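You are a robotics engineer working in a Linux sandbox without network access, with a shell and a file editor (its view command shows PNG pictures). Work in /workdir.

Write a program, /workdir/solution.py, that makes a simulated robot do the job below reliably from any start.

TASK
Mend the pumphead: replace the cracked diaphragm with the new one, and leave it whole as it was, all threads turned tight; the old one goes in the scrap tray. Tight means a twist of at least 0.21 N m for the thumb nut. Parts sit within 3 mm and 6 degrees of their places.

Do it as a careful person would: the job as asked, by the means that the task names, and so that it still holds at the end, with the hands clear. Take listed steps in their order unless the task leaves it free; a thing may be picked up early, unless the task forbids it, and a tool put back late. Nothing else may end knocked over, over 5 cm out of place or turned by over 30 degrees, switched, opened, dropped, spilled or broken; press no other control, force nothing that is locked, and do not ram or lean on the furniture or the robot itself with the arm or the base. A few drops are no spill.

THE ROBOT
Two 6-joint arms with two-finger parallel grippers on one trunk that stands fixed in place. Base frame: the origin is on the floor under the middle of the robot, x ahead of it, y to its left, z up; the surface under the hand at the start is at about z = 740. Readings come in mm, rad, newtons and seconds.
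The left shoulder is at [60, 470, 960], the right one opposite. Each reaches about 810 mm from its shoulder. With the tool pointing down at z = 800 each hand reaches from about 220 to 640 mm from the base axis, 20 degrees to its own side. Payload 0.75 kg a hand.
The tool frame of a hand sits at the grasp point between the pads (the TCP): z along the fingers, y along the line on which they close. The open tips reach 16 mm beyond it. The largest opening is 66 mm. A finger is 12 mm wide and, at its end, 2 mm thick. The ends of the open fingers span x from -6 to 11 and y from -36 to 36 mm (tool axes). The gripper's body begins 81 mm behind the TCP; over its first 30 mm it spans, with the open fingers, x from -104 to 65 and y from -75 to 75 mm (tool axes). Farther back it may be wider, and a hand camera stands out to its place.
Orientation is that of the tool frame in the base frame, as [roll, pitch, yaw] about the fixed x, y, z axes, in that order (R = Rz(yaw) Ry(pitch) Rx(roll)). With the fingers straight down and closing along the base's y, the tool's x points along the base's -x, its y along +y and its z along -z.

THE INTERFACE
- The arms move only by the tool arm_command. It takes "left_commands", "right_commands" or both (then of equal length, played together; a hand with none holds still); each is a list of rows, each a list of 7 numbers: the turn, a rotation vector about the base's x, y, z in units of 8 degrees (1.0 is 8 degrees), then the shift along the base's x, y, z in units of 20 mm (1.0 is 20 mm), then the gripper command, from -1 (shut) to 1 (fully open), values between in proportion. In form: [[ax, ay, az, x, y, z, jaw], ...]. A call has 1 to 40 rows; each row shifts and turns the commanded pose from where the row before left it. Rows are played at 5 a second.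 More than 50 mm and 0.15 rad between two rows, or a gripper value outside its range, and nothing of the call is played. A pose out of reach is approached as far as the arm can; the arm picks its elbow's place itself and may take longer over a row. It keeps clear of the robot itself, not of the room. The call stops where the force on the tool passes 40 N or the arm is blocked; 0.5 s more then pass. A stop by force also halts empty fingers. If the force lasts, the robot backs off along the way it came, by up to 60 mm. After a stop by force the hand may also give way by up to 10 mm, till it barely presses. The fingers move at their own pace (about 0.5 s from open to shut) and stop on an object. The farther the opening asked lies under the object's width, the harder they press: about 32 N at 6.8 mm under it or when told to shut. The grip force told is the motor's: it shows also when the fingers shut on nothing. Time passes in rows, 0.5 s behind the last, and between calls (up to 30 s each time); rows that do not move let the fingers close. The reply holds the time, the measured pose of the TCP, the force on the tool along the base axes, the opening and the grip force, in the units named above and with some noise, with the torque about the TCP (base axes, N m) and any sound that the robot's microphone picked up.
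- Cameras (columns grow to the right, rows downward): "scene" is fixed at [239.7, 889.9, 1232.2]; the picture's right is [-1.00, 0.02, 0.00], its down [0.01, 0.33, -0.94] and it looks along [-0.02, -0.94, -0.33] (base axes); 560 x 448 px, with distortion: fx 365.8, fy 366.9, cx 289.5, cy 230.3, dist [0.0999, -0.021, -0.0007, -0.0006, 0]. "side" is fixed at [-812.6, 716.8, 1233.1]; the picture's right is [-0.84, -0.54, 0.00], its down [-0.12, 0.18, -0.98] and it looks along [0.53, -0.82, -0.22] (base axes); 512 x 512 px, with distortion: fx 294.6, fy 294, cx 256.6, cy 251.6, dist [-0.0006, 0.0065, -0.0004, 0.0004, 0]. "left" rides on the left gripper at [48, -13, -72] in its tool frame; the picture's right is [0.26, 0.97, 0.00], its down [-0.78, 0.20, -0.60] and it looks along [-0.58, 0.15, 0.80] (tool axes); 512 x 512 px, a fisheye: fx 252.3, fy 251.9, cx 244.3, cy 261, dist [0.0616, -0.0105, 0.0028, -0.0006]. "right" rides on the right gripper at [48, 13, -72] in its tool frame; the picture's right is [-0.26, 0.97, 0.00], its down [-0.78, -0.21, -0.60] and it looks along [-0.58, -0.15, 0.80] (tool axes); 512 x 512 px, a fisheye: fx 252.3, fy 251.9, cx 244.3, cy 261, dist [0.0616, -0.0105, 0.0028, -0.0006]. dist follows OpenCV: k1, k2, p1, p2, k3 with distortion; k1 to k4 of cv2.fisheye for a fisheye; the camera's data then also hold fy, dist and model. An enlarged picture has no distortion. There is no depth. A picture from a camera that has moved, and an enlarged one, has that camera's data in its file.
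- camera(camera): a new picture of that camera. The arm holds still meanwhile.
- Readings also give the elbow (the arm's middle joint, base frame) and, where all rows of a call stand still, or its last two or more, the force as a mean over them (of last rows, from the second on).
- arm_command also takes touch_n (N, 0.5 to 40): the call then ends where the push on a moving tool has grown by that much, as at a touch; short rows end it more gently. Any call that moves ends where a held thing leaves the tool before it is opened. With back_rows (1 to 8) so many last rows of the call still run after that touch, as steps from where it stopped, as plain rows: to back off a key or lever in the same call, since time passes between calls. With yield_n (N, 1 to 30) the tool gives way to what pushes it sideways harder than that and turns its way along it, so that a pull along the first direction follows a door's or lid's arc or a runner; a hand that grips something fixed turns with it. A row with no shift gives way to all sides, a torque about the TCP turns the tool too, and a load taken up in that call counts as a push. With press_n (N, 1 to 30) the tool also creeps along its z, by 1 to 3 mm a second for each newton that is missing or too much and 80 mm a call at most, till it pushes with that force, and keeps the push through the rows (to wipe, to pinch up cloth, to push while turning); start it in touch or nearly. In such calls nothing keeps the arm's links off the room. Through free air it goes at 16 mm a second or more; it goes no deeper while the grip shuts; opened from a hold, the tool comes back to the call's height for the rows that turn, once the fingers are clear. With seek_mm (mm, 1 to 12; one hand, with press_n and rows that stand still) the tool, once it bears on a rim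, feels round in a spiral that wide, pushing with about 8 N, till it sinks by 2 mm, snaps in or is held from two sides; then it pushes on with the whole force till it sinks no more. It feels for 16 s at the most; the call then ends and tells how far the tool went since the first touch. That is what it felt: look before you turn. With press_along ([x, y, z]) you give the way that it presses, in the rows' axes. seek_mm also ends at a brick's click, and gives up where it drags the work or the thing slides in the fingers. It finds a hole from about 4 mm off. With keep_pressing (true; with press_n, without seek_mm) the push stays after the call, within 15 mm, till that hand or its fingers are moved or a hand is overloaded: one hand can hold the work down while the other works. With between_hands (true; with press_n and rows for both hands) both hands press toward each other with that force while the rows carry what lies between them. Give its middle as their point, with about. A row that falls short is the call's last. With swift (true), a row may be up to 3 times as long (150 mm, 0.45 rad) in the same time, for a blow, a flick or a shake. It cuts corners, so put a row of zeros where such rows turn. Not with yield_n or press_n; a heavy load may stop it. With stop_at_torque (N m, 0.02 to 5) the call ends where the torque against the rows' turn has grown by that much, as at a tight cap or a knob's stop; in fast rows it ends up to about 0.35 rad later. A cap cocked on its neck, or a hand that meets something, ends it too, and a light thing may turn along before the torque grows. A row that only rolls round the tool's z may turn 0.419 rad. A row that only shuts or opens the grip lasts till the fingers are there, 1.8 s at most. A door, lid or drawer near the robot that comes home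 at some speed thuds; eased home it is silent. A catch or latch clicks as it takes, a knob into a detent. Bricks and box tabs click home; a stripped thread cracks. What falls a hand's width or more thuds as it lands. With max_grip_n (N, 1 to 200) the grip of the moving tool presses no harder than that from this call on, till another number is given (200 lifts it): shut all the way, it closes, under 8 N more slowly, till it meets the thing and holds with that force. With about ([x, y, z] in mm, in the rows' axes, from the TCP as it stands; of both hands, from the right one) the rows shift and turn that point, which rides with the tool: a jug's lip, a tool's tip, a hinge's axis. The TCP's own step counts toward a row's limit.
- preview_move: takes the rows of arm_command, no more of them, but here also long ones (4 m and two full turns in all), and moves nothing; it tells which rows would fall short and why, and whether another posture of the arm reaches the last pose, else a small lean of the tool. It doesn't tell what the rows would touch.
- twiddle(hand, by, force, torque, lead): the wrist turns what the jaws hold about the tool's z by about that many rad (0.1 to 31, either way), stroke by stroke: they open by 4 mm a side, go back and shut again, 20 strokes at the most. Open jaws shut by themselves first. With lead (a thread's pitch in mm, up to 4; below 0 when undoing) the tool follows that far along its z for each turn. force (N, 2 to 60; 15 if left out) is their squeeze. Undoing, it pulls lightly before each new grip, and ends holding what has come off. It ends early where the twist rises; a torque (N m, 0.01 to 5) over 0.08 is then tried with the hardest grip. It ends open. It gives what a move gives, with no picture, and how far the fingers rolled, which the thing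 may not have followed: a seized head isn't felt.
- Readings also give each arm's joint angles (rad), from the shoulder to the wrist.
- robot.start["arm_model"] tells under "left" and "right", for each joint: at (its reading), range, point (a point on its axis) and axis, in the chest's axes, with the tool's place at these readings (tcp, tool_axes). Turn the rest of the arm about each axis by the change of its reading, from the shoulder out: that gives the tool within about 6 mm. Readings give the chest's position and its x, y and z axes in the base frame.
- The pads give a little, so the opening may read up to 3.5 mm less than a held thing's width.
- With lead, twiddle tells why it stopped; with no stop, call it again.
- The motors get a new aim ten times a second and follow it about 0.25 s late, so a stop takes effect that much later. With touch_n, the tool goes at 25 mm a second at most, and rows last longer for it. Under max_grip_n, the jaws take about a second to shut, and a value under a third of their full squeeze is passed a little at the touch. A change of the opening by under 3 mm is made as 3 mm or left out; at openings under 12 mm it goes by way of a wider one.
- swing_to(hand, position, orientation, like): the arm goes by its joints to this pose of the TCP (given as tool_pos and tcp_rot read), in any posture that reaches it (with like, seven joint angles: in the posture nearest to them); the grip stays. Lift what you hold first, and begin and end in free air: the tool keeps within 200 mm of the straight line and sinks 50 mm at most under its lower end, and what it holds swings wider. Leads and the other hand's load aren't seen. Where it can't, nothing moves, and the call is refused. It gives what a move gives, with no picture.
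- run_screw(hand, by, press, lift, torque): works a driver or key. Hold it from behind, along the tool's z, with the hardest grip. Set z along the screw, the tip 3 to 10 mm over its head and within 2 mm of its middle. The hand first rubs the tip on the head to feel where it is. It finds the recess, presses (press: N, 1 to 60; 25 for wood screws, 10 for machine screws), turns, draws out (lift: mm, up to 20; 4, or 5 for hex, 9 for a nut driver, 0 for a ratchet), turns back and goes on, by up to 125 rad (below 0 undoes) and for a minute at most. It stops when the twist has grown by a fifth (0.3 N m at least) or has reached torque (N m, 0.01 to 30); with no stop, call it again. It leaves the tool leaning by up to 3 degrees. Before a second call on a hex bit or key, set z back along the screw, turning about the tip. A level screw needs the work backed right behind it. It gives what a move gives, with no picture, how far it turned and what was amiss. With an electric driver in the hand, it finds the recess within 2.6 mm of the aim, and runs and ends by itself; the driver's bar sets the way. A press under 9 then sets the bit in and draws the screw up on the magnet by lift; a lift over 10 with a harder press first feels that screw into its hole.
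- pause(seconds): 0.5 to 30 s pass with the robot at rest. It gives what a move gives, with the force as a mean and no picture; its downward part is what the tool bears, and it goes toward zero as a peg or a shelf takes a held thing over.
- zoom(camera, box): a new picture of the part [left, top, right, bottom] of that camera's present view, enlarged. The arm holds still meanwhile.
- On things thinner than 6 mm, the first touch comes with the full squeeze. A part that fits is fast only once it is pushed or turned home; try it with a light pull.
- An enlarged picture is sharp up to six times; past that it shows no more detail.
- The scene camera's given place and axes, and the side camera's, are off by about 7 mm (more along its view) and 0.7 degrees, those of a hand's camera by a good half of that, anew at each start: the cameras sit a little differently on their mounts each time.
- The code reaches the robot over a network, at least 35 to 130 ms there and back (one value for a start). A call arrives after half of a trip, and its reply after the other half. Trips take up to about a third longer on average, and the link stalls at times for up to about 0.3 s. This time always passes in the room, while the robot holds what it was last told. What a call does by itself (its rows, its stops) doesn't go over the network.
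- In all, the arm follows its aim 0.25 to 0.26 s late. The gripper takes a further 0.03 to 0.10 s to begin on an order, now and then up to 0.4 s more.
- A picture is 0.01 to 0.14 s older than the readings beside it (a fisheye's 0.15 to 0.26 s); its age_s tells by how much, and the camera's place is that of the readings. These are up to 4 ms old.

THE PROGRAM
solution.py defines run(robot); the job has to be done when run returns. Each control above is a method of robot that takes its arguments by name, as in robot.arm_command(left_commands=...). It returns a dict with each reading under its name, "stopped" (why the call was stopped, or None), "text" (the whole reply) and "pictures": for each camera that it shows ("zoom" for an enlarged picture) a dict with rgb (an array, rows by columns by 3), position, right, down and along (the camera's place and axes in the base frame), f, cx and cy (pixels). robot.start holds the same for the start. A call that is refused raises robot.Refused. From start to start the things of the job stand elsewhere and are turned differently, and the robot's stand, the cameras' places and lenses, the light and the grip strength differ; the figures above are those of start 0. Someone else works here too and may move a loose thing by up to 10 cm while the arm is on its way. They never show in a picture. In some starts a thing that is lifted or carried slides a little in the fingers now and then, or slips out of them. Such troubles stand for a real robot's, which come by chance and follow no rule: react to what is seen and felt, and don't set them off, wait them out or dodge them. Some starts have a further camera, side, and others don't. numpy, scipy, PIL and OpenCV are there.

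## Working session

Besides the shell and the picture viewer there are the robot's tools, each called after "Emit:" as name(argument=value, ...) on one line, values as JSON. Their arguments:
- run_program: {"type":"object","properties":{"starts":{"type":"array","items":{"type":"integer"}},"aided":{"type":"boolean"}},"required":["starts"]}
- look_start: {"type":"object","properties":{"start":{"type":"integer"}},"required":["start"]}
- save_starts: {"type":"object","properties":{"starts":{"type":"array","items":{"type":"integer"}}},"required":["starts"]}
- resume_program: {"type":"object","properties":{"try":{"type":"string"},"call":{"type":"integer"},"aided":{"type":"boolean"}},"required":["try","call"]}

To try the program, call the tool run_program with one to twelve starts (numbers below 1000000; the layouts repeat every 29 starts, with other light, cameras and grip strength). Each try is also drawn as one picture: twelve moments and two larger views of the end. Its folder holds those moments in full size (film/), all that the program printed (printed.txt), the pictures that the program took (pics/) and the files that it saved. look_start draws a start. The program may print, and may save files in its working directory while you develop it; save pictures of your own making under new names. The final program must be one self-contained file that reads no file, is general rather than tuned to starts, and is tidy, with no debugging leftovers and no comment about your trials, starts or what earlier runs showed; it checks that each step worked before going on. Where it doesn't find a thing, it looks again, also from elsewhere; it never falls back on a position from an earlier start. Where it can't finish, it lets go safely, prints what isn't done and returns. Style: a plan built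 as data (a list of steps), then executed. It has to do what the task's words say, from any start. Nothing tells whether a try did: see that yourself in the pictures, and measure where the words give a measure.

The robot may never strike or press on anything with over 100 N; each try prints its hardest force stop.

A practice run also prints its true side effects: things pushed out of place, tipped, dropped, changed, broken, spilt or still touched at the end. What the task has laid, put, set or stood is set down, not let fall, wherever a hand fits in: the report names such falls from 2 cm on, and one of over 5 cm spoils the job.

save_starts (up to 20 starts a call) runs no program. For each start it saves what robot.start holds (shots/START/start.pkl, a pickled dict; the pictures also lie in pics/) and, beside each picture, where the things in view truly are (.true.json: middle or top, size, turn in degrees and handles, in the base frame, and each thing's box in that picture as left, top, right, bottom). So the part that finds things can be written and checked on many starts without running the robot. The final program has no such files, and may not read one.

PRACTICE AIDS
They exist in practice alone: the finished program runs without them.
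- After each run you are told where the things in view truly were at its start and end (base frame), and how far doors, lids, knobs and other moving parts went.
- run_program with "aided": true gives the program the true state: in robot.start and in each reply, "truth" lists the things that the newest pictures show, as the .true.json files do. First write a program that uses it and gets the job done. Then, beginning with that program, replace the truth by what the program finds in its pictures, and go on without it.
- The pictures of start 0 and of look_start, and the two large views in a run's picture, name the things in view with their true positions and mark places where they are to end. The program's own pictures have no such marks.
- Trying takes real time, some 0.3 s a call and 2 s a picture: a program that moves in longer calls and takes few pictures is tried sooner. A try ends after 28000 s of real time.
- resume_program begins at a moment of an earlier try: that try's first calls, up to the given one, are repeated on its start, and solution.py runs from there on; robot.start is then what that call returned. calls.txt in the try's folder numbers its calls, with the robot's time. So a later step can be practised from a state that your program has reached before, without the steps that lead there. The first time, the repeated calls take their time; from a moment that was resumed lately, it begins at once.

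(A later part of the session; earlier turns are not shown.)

```bash
cd /workdir/dev; sed -n 520,770p job.py
```

```text
                return
        raise Trouble("there is no room for the parts")

    def forget_berths(self):
        for part in self.parts.values():
            part.berth = None

    def close_on(self, arm, part, force=200):
        arm.grip(0, force)
        part.astray = abs(arm.opening - part.width) > 4
        require(not part.astray, f"the fingers missed the {part.name}")

    def note_seat(self, arm, part):
        """Remember where this very hand finds the gripped part seated."""
        self.sight(arm, part)
        seen = inv(self.pump) @ part.place
        if part.shape is NUT:
            part.seat = frame([*(0.6 * part.seat + 0.4 * seen)[:2, 3], part.nominal])
        elif abs(seen[2, 3] - part.nominal) < 2 and not part.tumbled:
            part.seat = frame(seen[:3, 3]) if part.round else seen

    def take(self, arm, part):
        """The part is in the fingers now."""
        arm.part, arm.held = part, part.squared(inv(arm.pose) @ part.place)
        part.place, part.seated = None, False

    def let_go(self, arm):
        part = arm.part
        part.place, arm.part = arm.pose @ arm.held, None
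        arm.grip(part.opening)

    def carry(self, arm, goal):
        """Take the held part to a pose, low over the bench and as little as may be over the pump."""
        goal = arm.leaned(goal, STRETCH - 2)
        ways = list(self.low_ways(arm, goal))
        if ways:
            arm.move(*min(ways, key=lambda way: way[0])[1], step=14)
        else:
            note("no low way")  # dev
            arm.travel(goal)
        self.sight_held(arm)

    def pick(self, part, arm, grasp):
        """Grip the part, looking at it again on the way down, and lift it clear."""
        def approach(height):
            return arm.leaned(part.place @ raised(grasp, height), STRETCH)

        self.use(arm).travel(arm.leaned(raised(approach(20), 30)))
        arm.grip(part.opening if part.seated else min(part.opening + 10, 66))
        for height in (22, 14):
            self.sight(arm, part)
            arm.move(approach(height), step=6)
        arm.grip(part.opening)
        arm.settle(approach(14), across=1, height=2)
        self.blocked.append(approach(0))
        arm.move(approach(1), step=SLOW)
        require((arm.pose - approach(0))[2, 3] < 6, f"something keeps the hand from the {part.name}")
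        arm.settle(approach(0), across=0.8, height=1.2, angle=1)
        self.close_on(arm, part)
        self.blocked.pop()
        if part.seated:
            self.note_seat(arm, part)
        origin, rise, put_back = part.place, *((part.way_out, self.feel_in) if part.seated else (20, self.set_down))
        self.take(arm, part)
        held = arm.held
        self.draw_up(arm, rise)
        if (arm.held - held)[2, 3] > 4:
            put_back(arm, origin)
            raise Trouble(f"the {part.name} slid toward the fingertips")
        return arm

    def draw_up(self, arm, rise):
        """Lift the part in short pulls; wherever it binds, ease it back and try beside that."""
        top = raised(arm.pose, rise + 2)
        for offset in SEARCH[2:]:
            while arm.press(frame(offset) @ raised(top, min((arm.pose - top)[2, 3] + 14, 0)), step=2.5) < 8:
                if (top - arm.pose)[2, 3] < 8:
                    self.sight_held(arm, -1)
                    return
            note("binds", (top - arm.pose)[:3, 3], arm.force)  # dev
            arm.press(raised(arm.pose, -3))
        raise Trouble(f"the {arm.part.name} does not come up")

    def slides(self, part):
        """Straight ways over the bench that bring the part to where it can be gripped, short and clear ones first."""
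        free, middle = self.free_cells(part), apply(part.place, UP * part.height / 2)
        flat = frame(middle * [1, 1, 0], level(part.place)[:3, :3])
        points, options = apply(flat, part.footprint()), []
        for length, k in itertools.product((35, 60, 90, 125, 170), range(24)):
            way = length * spun(self.pump, k * np.pi / 12)[:3, 0]
            shares = [free[cell(points + t * way)].mean() for t in np.linspace(0, 1, 9)]
            if min(shares) > 0.7 * shares[0] and shares[-1] > 0.7:
                options.append((length + 400 * (2 - shares[-1] - min(shares)), way))
        for _, way in sorted(options, key=lambda option: option[0]):
            if self.choose(part, self.arms, origin=frame(way) @ flat, spare=5):
                yield way

    def touches(self, part):
        """The arms and poses with which the shut fingers can bear on the top of the part, the most upright first."""
        above = apply(part.place, UP * part.height / 2) + UP * 100
        top = above - UP * cast([(part.shape.solids, frame(-above) @ part.place)], -UP[None])[0]
        options = []
        for arm, lean, roll in itertools.product(self.arms, range(7), np.linspace(-2.8, 2.8, 29)):
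            for toward in np.linspace(0, 2 * np.pi, 5 * lean + 1, endpoint=False):
                R = rot(rot(UP * toward) @ [0.12 * lean, 0, 0]) @ arm.upright(top, roll)[:3, :3]
                T = frame(top, R) @ frame(-FINGERTIPS)
                options.append((self.cost(arm, T, part, opening=0) + 2 * lean, arm, T))
        return [(arm, T) for cost, arm, T in sorted(options, key=lambda option: option[0])[:300] if cost < 150]

    def drag_out(self, part):
        """Slide a part that no hand can grip out of its corner."""
        touches = self.touches(part)
        choice = next(((arm, T, way) for way in self.slides(part) for arm, T in touches
                       if all(self.cost(arm, frame(t * way) @ T, part, opening=0) < 150 for t in (1, 0.6, 0.3))), None)
        if not choice:
            self.forget_berths()
            raise Trouble(f"no hand can get at the {part.name}")
        arm, T, way = choice
        note("drag", part.name, arm.side, way, T[:3, 3], tilt(-T), TRUE(part))  # dev
        self.use(arm).travel(arm.leaned(raised(T, 30)))
        arm.grip(0)
        arm.settle(raised(T, 8), across=1.5, height=2, angle=2)
        part.astray, sink = True, np.clip(part.place[2, 3], 0, 8)
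        for shift in (-9 * UP, way - UP * (9 + sink), way + 25 * UP):
            arm.press(frame(shift) @ T, step=2.5)
            note("dragging", (arm.pose - T)[:3, 3], arm.force, TRUE(part))  # dev
        part.place = frame(way) @ part.place

    def fetch(self, part, arms, place, rise=20, either_way_up=False):
        """Get the part into a hand that can lay it at the place; slide it out, turn it or hand it over if need be."""
        wanted = arms[0] if len(arms) == 1 else self.nearest(place)
        for attempt in range(7):
            wrong_way_up = part.upturned and not either_way_up
            choice = not wrong_way_up and self.choose(part, arms, place, rise)
            if choice:
                return self.pick(part, *choice)
            choice = (wrong_way_up and self.choose(part, [self.other(wanted)])) or self.choose(part, self.arms)
            if not choice:
                if attempt:
                    self.drag_out(part)
                self.locate(part)
                continue
            arm = self.pick(part, *choice)
            if wrong_way_up:
                arm = self.turn_over(arm)
                if not part.round and self.cost(arm, place @ inv(arm.held), part, rise) < np.inf:
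                    return arm
            self.put_aside(arm, [wanted])
        raise Trouble(f"the {part.name} could not be got hold of")

    def set_down(self, arm, place):
        """Lower the part till it rests at the place, and let go; tells whether the place was free."""
        part = arm.part
        self.carry(arm, raised(place, CARRY_HEIGHT + 2) @ inv(arm.held))
        for height in (17, 6):
            arm.press(raised(place, height) @ inv(arm.held))
            if self.sight_held(arm)[2, 3] > place[2, 3] + height + 6:
                arm.press(raised(arm.pose, 30), step=5)
                return False
        arm.settle(raised(place, 5) @ inv(arm.held), across=2, height=2, angle=1.5, tries=3)
        for depth in (1.5, 4, 6.5):
            short = arm.press(raised(place, -depth) @ inv(arm.held))
            note("down", depth, (arm.pose @ arm.held)[:3, 3], arm.force)  # dev
            if short > 2:
                break
        self.let_go(arm)
        arm.press(raised(arm.pose, 40), step=5)
        self.sight(arm, part)
        return True

    def put_aside(self, arm, takers=()):
        """Set the held part down on free bench, where the takers reach it too."""
        place = self.find_berth(arm.part, arm, inv(arm.held), takers)
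        if place is None:
            self.forget_berths()
            raise Trouble(f"there is no room for the {arm.part.name}")
        if not self.set_down(arm, place):
            self.bare &= np.linalg.norm(GRID - place[:2, 3], axis=2) > 30
            raise Trouble("something lies in the way")

    def meeting(self, giver, taker):
        """Where the giver can hold its part out, and the grasp with which the taker gets it from the other side."""
        part, options = giver.part, []
        held_out = frame(apply(giver.base, MEETING), rot(unit(np.cross(UP, taker.shoulder - giver.shoulder)) * np.pi / 2))
        pads = apply(inv(giver.held), part.pads)[1]
        grasps = ([part.grasp(turn=turn) for turn in (-np.pi / 2, np.pi / 2)] if part.round else
                  [part.grasp(pitch, turn, pads + gap) for pitch in np.radians(np.arange(-36, 37, 12))
                   for turn in (0, np.pi) for gap in (-24, 24) if abs(pads + gap) < 30])
        for angle, grasp in itertools.product(np.arange(12) * np.pi / 6, grasps):
            place = spun(held_out, angle)
            if giver.reaches(place @ inv(giver.held), 66) and taker.reaches(place @ grasp, 66):
                rolls = [arm.joints_for(place @ T)[5] for arm, T in ((giver, inv(giver.held)), (taker, grasp))]
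                seating = min(self.cost(taker, self.pump @ part.seat @ grasp, part, part.way_out, 3), 50)
                options.append((20 * max(np.abs(rolls).max() - 2.3, 0) - 10 * (place @ grasp)[2, 0]
                                + 0.4 * tilt(-grasp) + seating * (not part.round), place, grasp))
        require(options, "the hands can't meet")
        return min(options, key=lambda option: option[0])[1:]

    def turn_over(self, giver):
        """Pass the held part to the other hand, which takes it from the other side."""
        part, taker = giver.part, self.other(giver)
        giver.go_home()
        giver.held = giver.held @ part.turn_over()
        try:
            place, grasp = self.meeting(giver, taker)
            giver.swing(place @ inv(giver.held))
            part.place = giver.pose @ giver.held
            taker.grip(min(part.opening + 10, 66))
            taker.swing(part.place @ grasp @ frame(UP * -90))
            for gap in (45, 25, 16):
                taker.move(part.place @ grasp @ frame(UP * -gap), step=5)
                self.sight(taker, part, giver)
            for gap in (16, 0):
                taker.move(part.place @ grasp @ frame(UP * -gap), step=SLOW)
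                taker.settle(part.place @ grasp @ frame(UP * -gap), across=1, height=1, angle=1.5)
            self.close_on(taker, part)
        except self.troubles:
            giver.held, part.place = giver.held @ part.turn_over(), None
            part.astray = False
            taker.grip(66)
            taker.go_home()
            raise
        self.take(taker, part)
        giver.part = None
        giver.grip(66)
        self.sight_held(self.use(taker), -1)
        taker.go_home()
        return taker

    def take_off(self, part):
        """Lift a part off the pump and lay it on the bench."""
        if part.place[2, 3] > 50:
            choice = self.choose(part, [part.arm]) or self.choose(part, self.arms)
            require(choice, f"no hand can get at the {part.name}")
            self.put_aside(self.pick(part, *choice))
        part.berth = None

    def scrap(self, part):
        """Lay the part in the scrap tray."""
        if not self.in_tray(part.place):
            tray, self.tray = self.tray, None
            self.tray = self.seek([TRAY], "scrap tray", tray)
            place = raised(frame(self.tray[:3, 3] * [1, 1, 0]), TRAY_FLOOR)
            arm = self.fetch(part, self.arms, place, 30, either_way_up=True)
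            self.parts["new diaphragm"].seat = part.seat
            self.carry(arm, raised(self.easiest(arm, part, place, inv(arm.held))[1], 45) @ inv(arm.held))
            fits = arm.look().search([TRAY], others=[(part.shape.solids, arm.pose @ arm.held)])
            note("tray", [(fit.share, fit.count, fit.place[:3, 3]) for fit in fits])  # dev
            require(fits, "the scrap tray is not where it was")
            self.tray, place = fits[0].place, frame([*fits[0].place[:2, 3], TRAY_FLOOR])
            cost, place = self.easiest(arm, part, raised(place, overhang(inv(arm.held))), inv(arm.held))
```

```bash
cd /workdir/dev; cat arm.py finalrun.py devrun.py
```

```text
# ---------------------------------------------------------------- the arms

JOINTS = [0, 1, 3, 4, 5, 6]
STRETCH = 600.0
DECK_FRONT, DECK_TOP = 188.0, 858.0
TRAVEL_HEIGHT = 192.0
SLOW = 1.6  # mm a row, wherever something may be touched
JERK = np.array([0.3] * 3 + [0.0013] * 3)  # mm and rad by which any move may miss
# How far off they may be: the arm's stand, its joints' zeros, their bend under load and the camera's mount.
ERROR_SPREAD = np.r_[40, 40, 5, np.radians([0.5, 0.5, 8]), np.radians([0.1, 1, 1, 3, 2.5, 2]),
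                     1e-6, 4e-3, 5e-3, 8e-3, 8e-3, 1e-6, 3, 3, 4, np.radians([0.3, 0.3, 0.3])]


class Trouble(Exception):
    """A step did not come out as it should."""


def require(condition, complaint):
    if not condition:
        raise Trouble(complaint)


def turn_between(a, b, axis):
    return np.arctan2(np.cross(a, b) @ axis, a @ b - (a @ axis) * (b @ axis))


class Arm:
    """One arm with its hand and camera. Its poses are true ones, in the frame that the pump had at first."""

    def __init__(self, robot, side):
        self.robot, self.side = robot, side
        model = robot.start["arm_model"][side]
        chest = np.array(robot.start["chest position"])
        self.zero = np.array(model["at"])[JOINTS]
        self.limits = np.array(model["range"])[JOINTS]
        self.pivots = np.array(model["point"])[JOINTS] + chest
        self.axes = unit(np.array(model["axis"])[JOINTS])
        self.tool = frame(model["tcp"] + chest, rot(rotvec(np.array(model["tool_axes"]).T)))
        if self.axes[5] @ self.tool[:3, 2] > 0:
            self.axes[5], self.zero[5] = -self.axes[5], -self.zero[5]
        self.hand_length = np.linalg.norm(self.tool[:3, 3] - self.pivots[4])
        self.read(robot.start)
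        self.aim = self.chain(self.q)[0]
        self.drift = np.zeros(6)
        self.jaw = 1.0
        self.told_mount = inv(self.aim) @ Picture(robot.start["pictures"][side]).told
        self.stand = frame(-UP * BENCH_HEIGHT)
        self.errors = np.zeros(len(ERROR_SPREAD))
        self.pump_views, self.finger_views = [], []
        self.outward = np.sign(self.pivots[1, 1])
        self.home = inv(self.stand) @ self.upright([330, 400 * self.outward, 290])
        self.at_home = self.stopped = False
        self.part = self.held = None
        self.headroom = np.full(GRID.shape[:2], TRAVEL_HEIGHT)

    def read(self, reply):
        told = frame(reply[f"{self.side}_tool_pos"],
                     Rotation.from_euler("xyz", reply[f"{self.side}_tcp_rot"]).as_matrix())
        self.q = self.unchain(told)
        self.opening = reply[f"{self.side}_grip_width"]
        self.torque = -told[:3, 2] @ reply[f"{self.side}_wrist_torque"]
        self.force = reply[f"{self.side}_contact_force"]  # dev
        return reply

    def chain(self, q):
        """The tool's pose and the joints' pivots and axes at these readings, in the base frame."""
        T, pivots, axes = np.eye(4), [], []
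        for pivot, axis, angle in zip(self.pivots, self.axes, q - self.zero):
            pivots.append(apply(T, pivot))
            axes.append(T[:3, :3] @ axis)
            R = rot(axis * angle)
            T = T @ frame(pivot - R @ pivot, R)
        return T @ self.tool, np.array(pivots), np.array(axes)

    def unchain(self, T):
        """The readings at which the tool has this pose in the base frame, elbow up."""
        a, (_, shoulder, elbow, _, wrist, _) = self.axes, self.pivots
        move = T @ inv(self.tool)
        goal, upper, fore = apply(move, wrist) - shoulder, elbow - shoulder, wrist - elbow
        cosine = (goal @ goal - upper @ upper - fore @ fore) / (2 * np.sqrt((upper @ upper) * (fore @ fore)))
        d = np.zeros(6)
        d[2] = np.arccos(np.clip(cosine, -1, 1)) - turn_between(upper, fore, a[2])
        d[0] = turn_between(wrist - shoulder, goal, a[0])
        d[1] = turn_between(upper + rot(a[2] * d[2]) @ fore, rot(-a[0] * d[0]) @ goal, a[1])
        rest = (rot(a[0] * d[0]) @ rot(a[1] * d[1]) @ rot(a[2] * d[2])).T @ move[:3, :3]
        bend = turn_between(a[3], a[5], a[4])
        d[4] = np.sign(bend) * np.arccos(np.clip(a[3] @ rest @ a[5], -1, 1)) - bend
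        d[3] = turn_between(rot(a[4] * d[4]) @ a[5], rest @ a[5], a[3])
        d[5] = turn_between(a[4], (rot(a[3] * d[3]) @ rot(a[4] * d[4])).T @ rest @ a[4], a[5])
        return (self.zero + d + np.pi) % (2 * np.pi) - np.pi

    @property
    def base(self):
        return motion(self.errors[:6]) @ self.stand

    @property
    def mount(self):
        return motion(self.errors[18:]) @ self.told_mount

    @property
    def shoulder(self):
        return apply(self.base, self.pivots[1])

    @property
    def pose(self):
        return self.place(self.q)

    def load(self, q):
        """About the torque that the arm's weight puts on each joint."""
        T, pivots, axes = self.chain(q)
        lumps = (np.array([pivots[1], pivots[2], pivots[4]]) + [pivots[2], pivots[4], T[:3, 3]]) / 2
        levers = np.array([(lumps[first:] - pivot).sum(0) for first, pivot in zip((0, 0, 1, 2, 2, 2), pivots)])
        return 0.008 * (levers[:, 0] * axes[:, 1] - levers[:, 1] * axes[:, 0])

    def misreading(self, q):
        """How far the joints truly are from their readings: an offset, and a bend under load."""
        return self.errors[6:12] + self.errors[12:18] * self.load(q)

    def softness(self, q):
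        """How far each joint sags from its aim, and the play that friction leaves to either side of that."""
        load = self.load(q)[1]
        return np.array([[0, 1.5 + 2.45 * load, 7.5, 0, 0, 0], [2.0, 3 + 1.7 * load, 9, 3.5, 4, 2]]) * 1e-3

    def place(self, q):
        return self.base @ self.chain(q + self.misreading(q))[0]

    def joints_for(self, T):
        true = self.unchain(inv(self.base) @ T)
        return true - self.misreading(true - self.misreading(true))

    def distance(self, T):
        return np.linalg.norm((T[:3, 3] - self.shoulder)[:2])

    def stretch(self, T):
        return np.linalg.norm(T[:3, 3] - self.hand_length * T[:3, 2] - self.shoulder)

    def reaches(self, T, opening, spare=0):
        """Whether the joints allow the pose, with the hand clear of the robot's own deck."""
        if self.stretch(T) > STRETCH:
            return False
        q = self.joints_for(T)
        x, _, z = apply(self.chain(q)[0], hand_points(opening)).T
        in_range = np.abs(q - self.limits.mean(1)) < np.ptp(self.limits, axis=1) / 2 - 0.14
        return in_range.all() and not ((x < DECK_FRONT + spare) & (z < DECK_TOP)).any()

    def upright(self, position, roll=0.0):
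        """The pose with the fingers down at a place; at no roll, the camera is on the shoulder's side."""
        x = rot(UP * roll) @ unit((self.shoulder - position) * [1, 1, 0])
        return frame(position, np.array([x, np.cross(-UP, x), -UP]).T)

    def leaned(self, T, limit=STRETCH - 12):
        """The pose, leaning about the fingers' pads toward the shoulder just as far as the arm's reach needs."""
        pads = apply(T, UP * 11)
        step = frame(pads, rot(unit(np.cross(UP, self.shoulder - pads)) * np.radians(0.25))) @ frame(-pads)
        for _ in range(200):
            if self.stretch(T) < max(limit, self.stretch(step @ T) + 0.12):
                break
            T = step @ T
        return T

    def lookout(self, position, roll=0.0):
        """A pose high over a place, or as near to that as the arm gets."""
        away = (position - self.shoulder) * [1, 1, 0]
        x, y, z = position = position + unit(away) * np.clip(np.linalg.norm(away), 260, 620) - away
        return self.leaned(self.upright([x, y, max(z, self.headroom[cell(position)])], roll), 580)

    def calibrate(self):
        """Fit the arm's and the camera's errors to all sightings of the pump and of the fingers."""
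        def misfit(x):
            self.errors = x * ERROR_SPREAD
            mount = self.mount
            return np.concatenate([x] + [w @ twist(self.place(q) @ mount @ T) for q, T, w in self.pump_views]
                                  + [w @ twist(mount @ T) for T, w in self.finger_views])

        misfit(least_squares(misfit, self.errors / ERROR_SPREAD, loss="soft_l1", f_scale=3, max_nfev=25).x)

    def look(self, check_mount=False):
        self.read(self.robot.pause(seconds=0.5))
        pic = Picture(self.robot.camera(camera=self.side)["pictures"][self.side])
        if check_mount:
            shifts = [np.zeros(3)] if self.finger_views else np.vstack([np.zeros(3), 5 * np.eye(3), -5 * np.eye(3)])
            fit = best_fit(Fit(pic, fingers(self.opening, DARK), inv(self.mount) @ frame(shift), (4, 4, 4, 0.3, 0.3, 0.3),
                               reaches=(14, 10, 6, 4, 2), prior=inv(self.mount)) for shift in shifts)
            if fit.share > 0.8:
                self.finger_views.append((fit.pose, fit.trust(0.3, 0.001)))
                self.calibrate()
            note("fingers", self.side, fit.share)  # dev
        keep("look", (WHO(), self.side, self.pose, self.mount, self.opening))  # dev
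        return View(pic, self.pose @ self.mount, [(fingers(self.opening), inv(self.mount))])

    def play(self, rows, **options):
        """Tells whether the rows ran to their end; any stop but one that was asked for is trouble."""
        for first in range(0, len(rows), 40):
            commands = [[float(v) for v in (*row, self.jaw)] for row in rows[first:first + 40]]
            reply = self.read(self.robot.arm_command(**{f"{self.side}_commands": commands}, **options))
            if reply["stopped"] or "out of reach" in reply["text"]:
                self.aim, self.stopped = self.chain(self.q - self.softness(self.q)[0] - self.drift)[0], True
                if "stop_at_torque" in options and "torque" in (reply["stopped"] or ""):
                    return False
                raise Trouble(reply["stopped"] or f"the {self.side} arm fell short")
        return True

    def send(self, aims):
        """Lead the robot's aim through these joint readings."""
        rows = []
        for aim in aims:
            T = self.chain(aim)[0]
            row = np.r_[rotvec(T @ inv(self.aim)) / np.radians(8), (T[:3, 3] - self.aim[:3, 3]) / 20]
            parts = int(max(np.linalg.norm(row[:3]) / 1.05, np.linalg.norm(row[3:]) / 2.4)) + 1
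            rows += [row / parts] * parts
            self.aim = T
        self.at_home = False
        self.play(rows)

    def follow(self, path, gain=1.0, free=True, relax=True):
        """Go through joint readings, each joint's aim leading by its play; in free air, learn from the miss."""
        start = before = self.q
        aims = []
        for q in path:
            way = np.sign(q - before) * ramp(np.abs(q - before), 1e-4, 4e-4)
            sag, play = self.softness(q)
            middle = q - sag - self.drift
            aims.append(middle + gain * way * play)
            before = q
        self.send(aims + [aims[-1], middle if relax else aims[-1]])
        if free:
            moved = np.sign(self.q - start) * (np.abs(self.q - start) > 1e-3)
            miss = self.q - q + np.where(way == 0, moved, np.sign(way) - gain * way) * play
            self.drift += 0.3 * miss / max(np.abs(miss).max() / 0.025, 1) * ((np.abs(way) == 1) | (moved != 0))

    def line(self, T, q, goal, count):
        """Joint readings along the straight line from a pose to the goal; the wrist rolls within its range."""
        roll = self.joints_for(goal)[5] - q[5]
        for t in np.linspace(0, 1, count + 1)[1:]:
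            between = T + t * (goal - T)
            z = unit(between[:3, 2])
            x = unit(np.cross(T[:3, 1], z))
            joints = self.joints_for(frame(between[:3, 3], np.array([x, np.cross(z, x), z]).T))
            yield np.r_[joints[:5], q[5] + t * roll]

    def move(self, *goals, step=20.0, **manner):
        T, q, path = self.pose, self.q, []
        for goal in goals:
            end = self.joints_for(goal)
            count = int(max(np.linalg.norm(goal[:3, 3] - T[:3, 3]) / step, abs(end[5] - q[5]) / 0.13,
                            np.linalg.norm(goal[:3, 2] - T[:3, 2]) / 0.06)) + 1
            path += self.line(T, q, goal, count)
            T, q = goal, end
        self.follow(path, **manner)

    def swing(self, goal):
        """Go by the joints to a pose high in the air."""
        end = self.joints_for(goal)
        self.follow(np.linspace(self.q, end, int(np.abs(end - self.q) @ [25, 25, 25, 5, 5, 5]) + 2)[1:])

    def press(self, goal, step=SLOW):
        """Go slowly toward a pose, in touch or not; tells how far above it the hand stays."""
        self.move(self.leaned(goal, STRETCH), step=step, free=False)
        return self.pose[2, 3] - goal[2, 3]

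    def aloft(self, T, height=TRAVEL_HEIGHT):
        return self.leaned(raised(T, max(height - T[2, 3], 0)))

    def travel(self, goal):
        """Go to a pose over the top of everything, unless it is close by."""
        here = self.pose
        near = np.linalg.norm((goal - here)[:2, 3]) < 15 and abs(self.joints_for(goal)[5] - self.q[5]) < 0.2
        height = self.headroom[cell(np.linspace(here[:3, 3], goal[:3, 3]))].max()
        self.move(*([] if near else [self.aloft(here, height), self.aloft(goal, height)]), goal)

    def go_home(self):
        """Swing aside; from then on, the robot's aim is known exactly."""
        if not self.at_home:
            if tilt(-self.pose) > 70:
                self.move(self.pose @ frame(UP * -70), step=5, free=False)
                self.swing(self.base @ self.home)
            if self.pose[2, 3] < TRAVEL_HEIGHT + 40:
                self.move(self.aloft(self.pose), self.aloft(self.pose, TRAVEL_HEIGHT + 60))
            self.read(self.robot.swing_to(hand=self.side, position=self.home[:3, 3].tolist(),
                                          orientation=Rotation.from_matrix(self.home[:3, :3]).as_euler("xyz").tolist()))
            self.aim, self.drift, self.at_home, self.stopped = self.home, np.zeros(6), True, False

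    def settle(self, goal, across=0.6, height=1.0, angle=0.7, tries=6):
        """Close in on a pose, each time with only those joints whose help outweighs their jerk."""
        weight = 1 / np.r_[across, across, height, np.radians([angle, angle, angle / 2])]
        for _ in range(tries):
            T = self.pose
            error = weight * np.r_[goal[:3, 3] - T[:3, 3], rotvec(goal @ inv(T))]
            if max(np.linalg.norm(error[:2]), *np.abs(error)) < 1:
                return
            if np.abs(self.joints_for(goal) - self.q).max() > 0.05:
                self.move(goal, step=SLOW)
                continue
            nudged = [self.place(self.q + d) for d in np.eye(6) * 1e-4]
            J = np.array([weight * np.r_[N[:3, 3] - T[:3, 3], rotvec(N @ inv(T))] for N in nudged]).T / 1e-4
            jerks = np.linalg.solve(J, np.diag(weight * JERK))
            choices = []
            for used in list(itertools.product((0, 1), repeat=6))[1:]:
                A = J * used
                step = np.linalg.solve(A.T @ A + 400 * np.eye(6), A.T @ error)
                choices.append((np.sum((A @ step - error) ** 2) + 400 * step @ step + np.sum((A @ jerks) ** 2), step))
            self.follow([self.q + min(choices, key=lambda choice: choice[0])[1]], gain=0.9)

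    def grip(self, opening, force=200):
        self.jaw = opening / 33 - 1
        self.play(np.zeros((3, 6)), max_grip_n=force)

    def roll(self, by, pace=0.36, **options):
        """Turn only the wrist's last joint; seen from above, a positive angle is anticlockwise."""
        count = int(abs(by) / pace) + 1
        turn = -self.aim[:3, 2] * by
        self.aim = frame(self.aim[:3, 3], rot(turn) @ self.aim[:3, :3])
        return self.play([np.r_[turn / count / np.radians(8), 0, 0, 0]] * count, **options)

    def roll_to(self, angle, pace=0.36, **options):
        return self.roll(angle - self.unchain(self.aim)[5], pace, **options)


def run(robot):
    job, steps = Job(robot), list(PLAN)
    try:
        while steps and carry_out(job, steps[0]):
            steps.pop(0)
    finally:
        if steps:
            job.give_up()
            print("Not done: " + "; ".join(f"{verb} the {name}" for verb, _, name in steps) + ".")
        else:
            print("The pump head is mended, and the cracked diaphragm lies in the scrap tray.")


SHAPES={k:v for k,v in globals().items() if isinstance(v,Shape)}
def dump(job):
    d={k:v for k,v in vars(job).items() if k not in('arms','parts','views','troubles')}
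    d['arms']=[{k:(v.name if isinstance(v,Part) else v) for k,v in vars(a).items() if k!='robot'} for a in job.arms]
    d['parts']={n:{k:(v.side if isinstance(v,Arm) else v) for k,v in vars(p).items() if k not in('shape','other_side')} for n,p in job.parts.items()}; d['origin']=ORIGIN[0]; d['start']={k:v for k,v in START[0].items()}
    return d
def restore(job,d):
    d=copy.deepcopy(d); ORIGIN[0]=d.pop('origin'); d.pop('start')
    for q,p in zip(job.parts.values(),d.pop('parts').values()): p.pop('name'); vars(q).update(p)
    for a,s in zip(job.arms,d.pop('arms')): 
        if s['axes'][5]@s['tool'][:3,2]>0:
            s['axes'][5]*=-1; s['zero'][5]*=-1; s['q'][5]*=-1; s['errors'][11]*=-1
            for v in s['pump_views']:
                if v[0] is not s['q']: v[0][5]*=-1
        vars(a).update(s); a.part=a.part and job.parts[a.part]
    vars(job).update(d)
    for p in job.parts.values(): p.arm={a.side:a for a in job.arms}.get(p.arm)
START=[None]; SAID=[]
DROPS=${DROPS}
ATTEMPTS=int('${TRIES}')
def print(*a,**kw):
    import builtins
    if kw or LOG is None: return builtins.print(*a,**kw)
    s=' '.join(map(str,a)).replace('Trouble while trying to ','T ').replace('; the commanded pose is now the measured one','').replace(' the ',' ')
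    if 'TEST' not in s and SAID.count(s)<2: builtins.print(s); SAID.append(s)
def run(robot):
    robot=Log(robot); first=0; t0=time.time()
    if RESUME:
        first,state=RESUME[1],pickle.load(open(f'/workdir/runs/{RESUME[0]}/state{RESUME[1]}.pkl','rb')); robot.start=state['start']
    elif truth('head cover'): ORIGIN[0]=np.r_[truth('head cover')[0][0][:2],740]
    START[0]=dict(robot.start); START[0]['pictures']={k:v for k,v in robot.start['pictures'].items() if k in('left','right')}
    job=Job(robot)
    if RESUME: restore(job,state)
    rng=np.random.default_rng(int(robot.start['left_tool_pos'][0]*10)); drops=list(DROPS[rng.integers(len(DROPS))]); carry=Job.carry
    def dropping(job,arm,goal):
        if k in drops and np.linalg.norm((goal-arm.pose)[:2,3])>60:
            drops.remove(k); P=[arm.pose]+min(job.low_ways(arm,arm.leaned(goal,STRETCH-2)),key=lambda w:w[0])[1]
            w=np.array([np.linalg.norm((B-A)[:3,3])*(1 if (A+B)[2,3]/2>100 else .1) for A,B in zip(P,P[1:])]); i=rng.choice(len(w),p=w/w.sum())
            if i: arm.move(*P[1:i+1],step=14)
            arm.follow(list(arm.line(arm.pose,arm.q,P[i+1],12))[:rng.integers(1,13)]); note('TEST DROP',arm.part.name,(arm.pose@arm.held)[:3,3]); arm.grip(arm.part.opening); arm.press(raised(arm.pose,25),step=5); arm.grip(0); raise Trouble('TEST')
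        carry(job,arm,goal)
    Job.carry=dropping
    for k,step in list(enumerate(PLAN))[first:LAST]:
        pickle.dump(dump(job),open(f'state{k}.pkl','wb')); note('=== STEP',k,step[0],step[2],round(time.time()-t0),round(time.process_time()))
        try:
            if 'carry_out' in globals():
                if not carry_out(job,step):
                    pickle.dump(dump(job),open(f'state99.pkl','wb')); print('GAVE UP',step[0],step[2]); job.give_up(); return
            else: step[1](job,*([job.parts[step[2]]] if step[2] else []))
        except Exception as e:
            note(traceback.format_exc()); print('FAILED',step[0],step[2],repr(e)); return
    note('=== END',round(time.time()-t0),round(time.process_time())); print('DONE')
```

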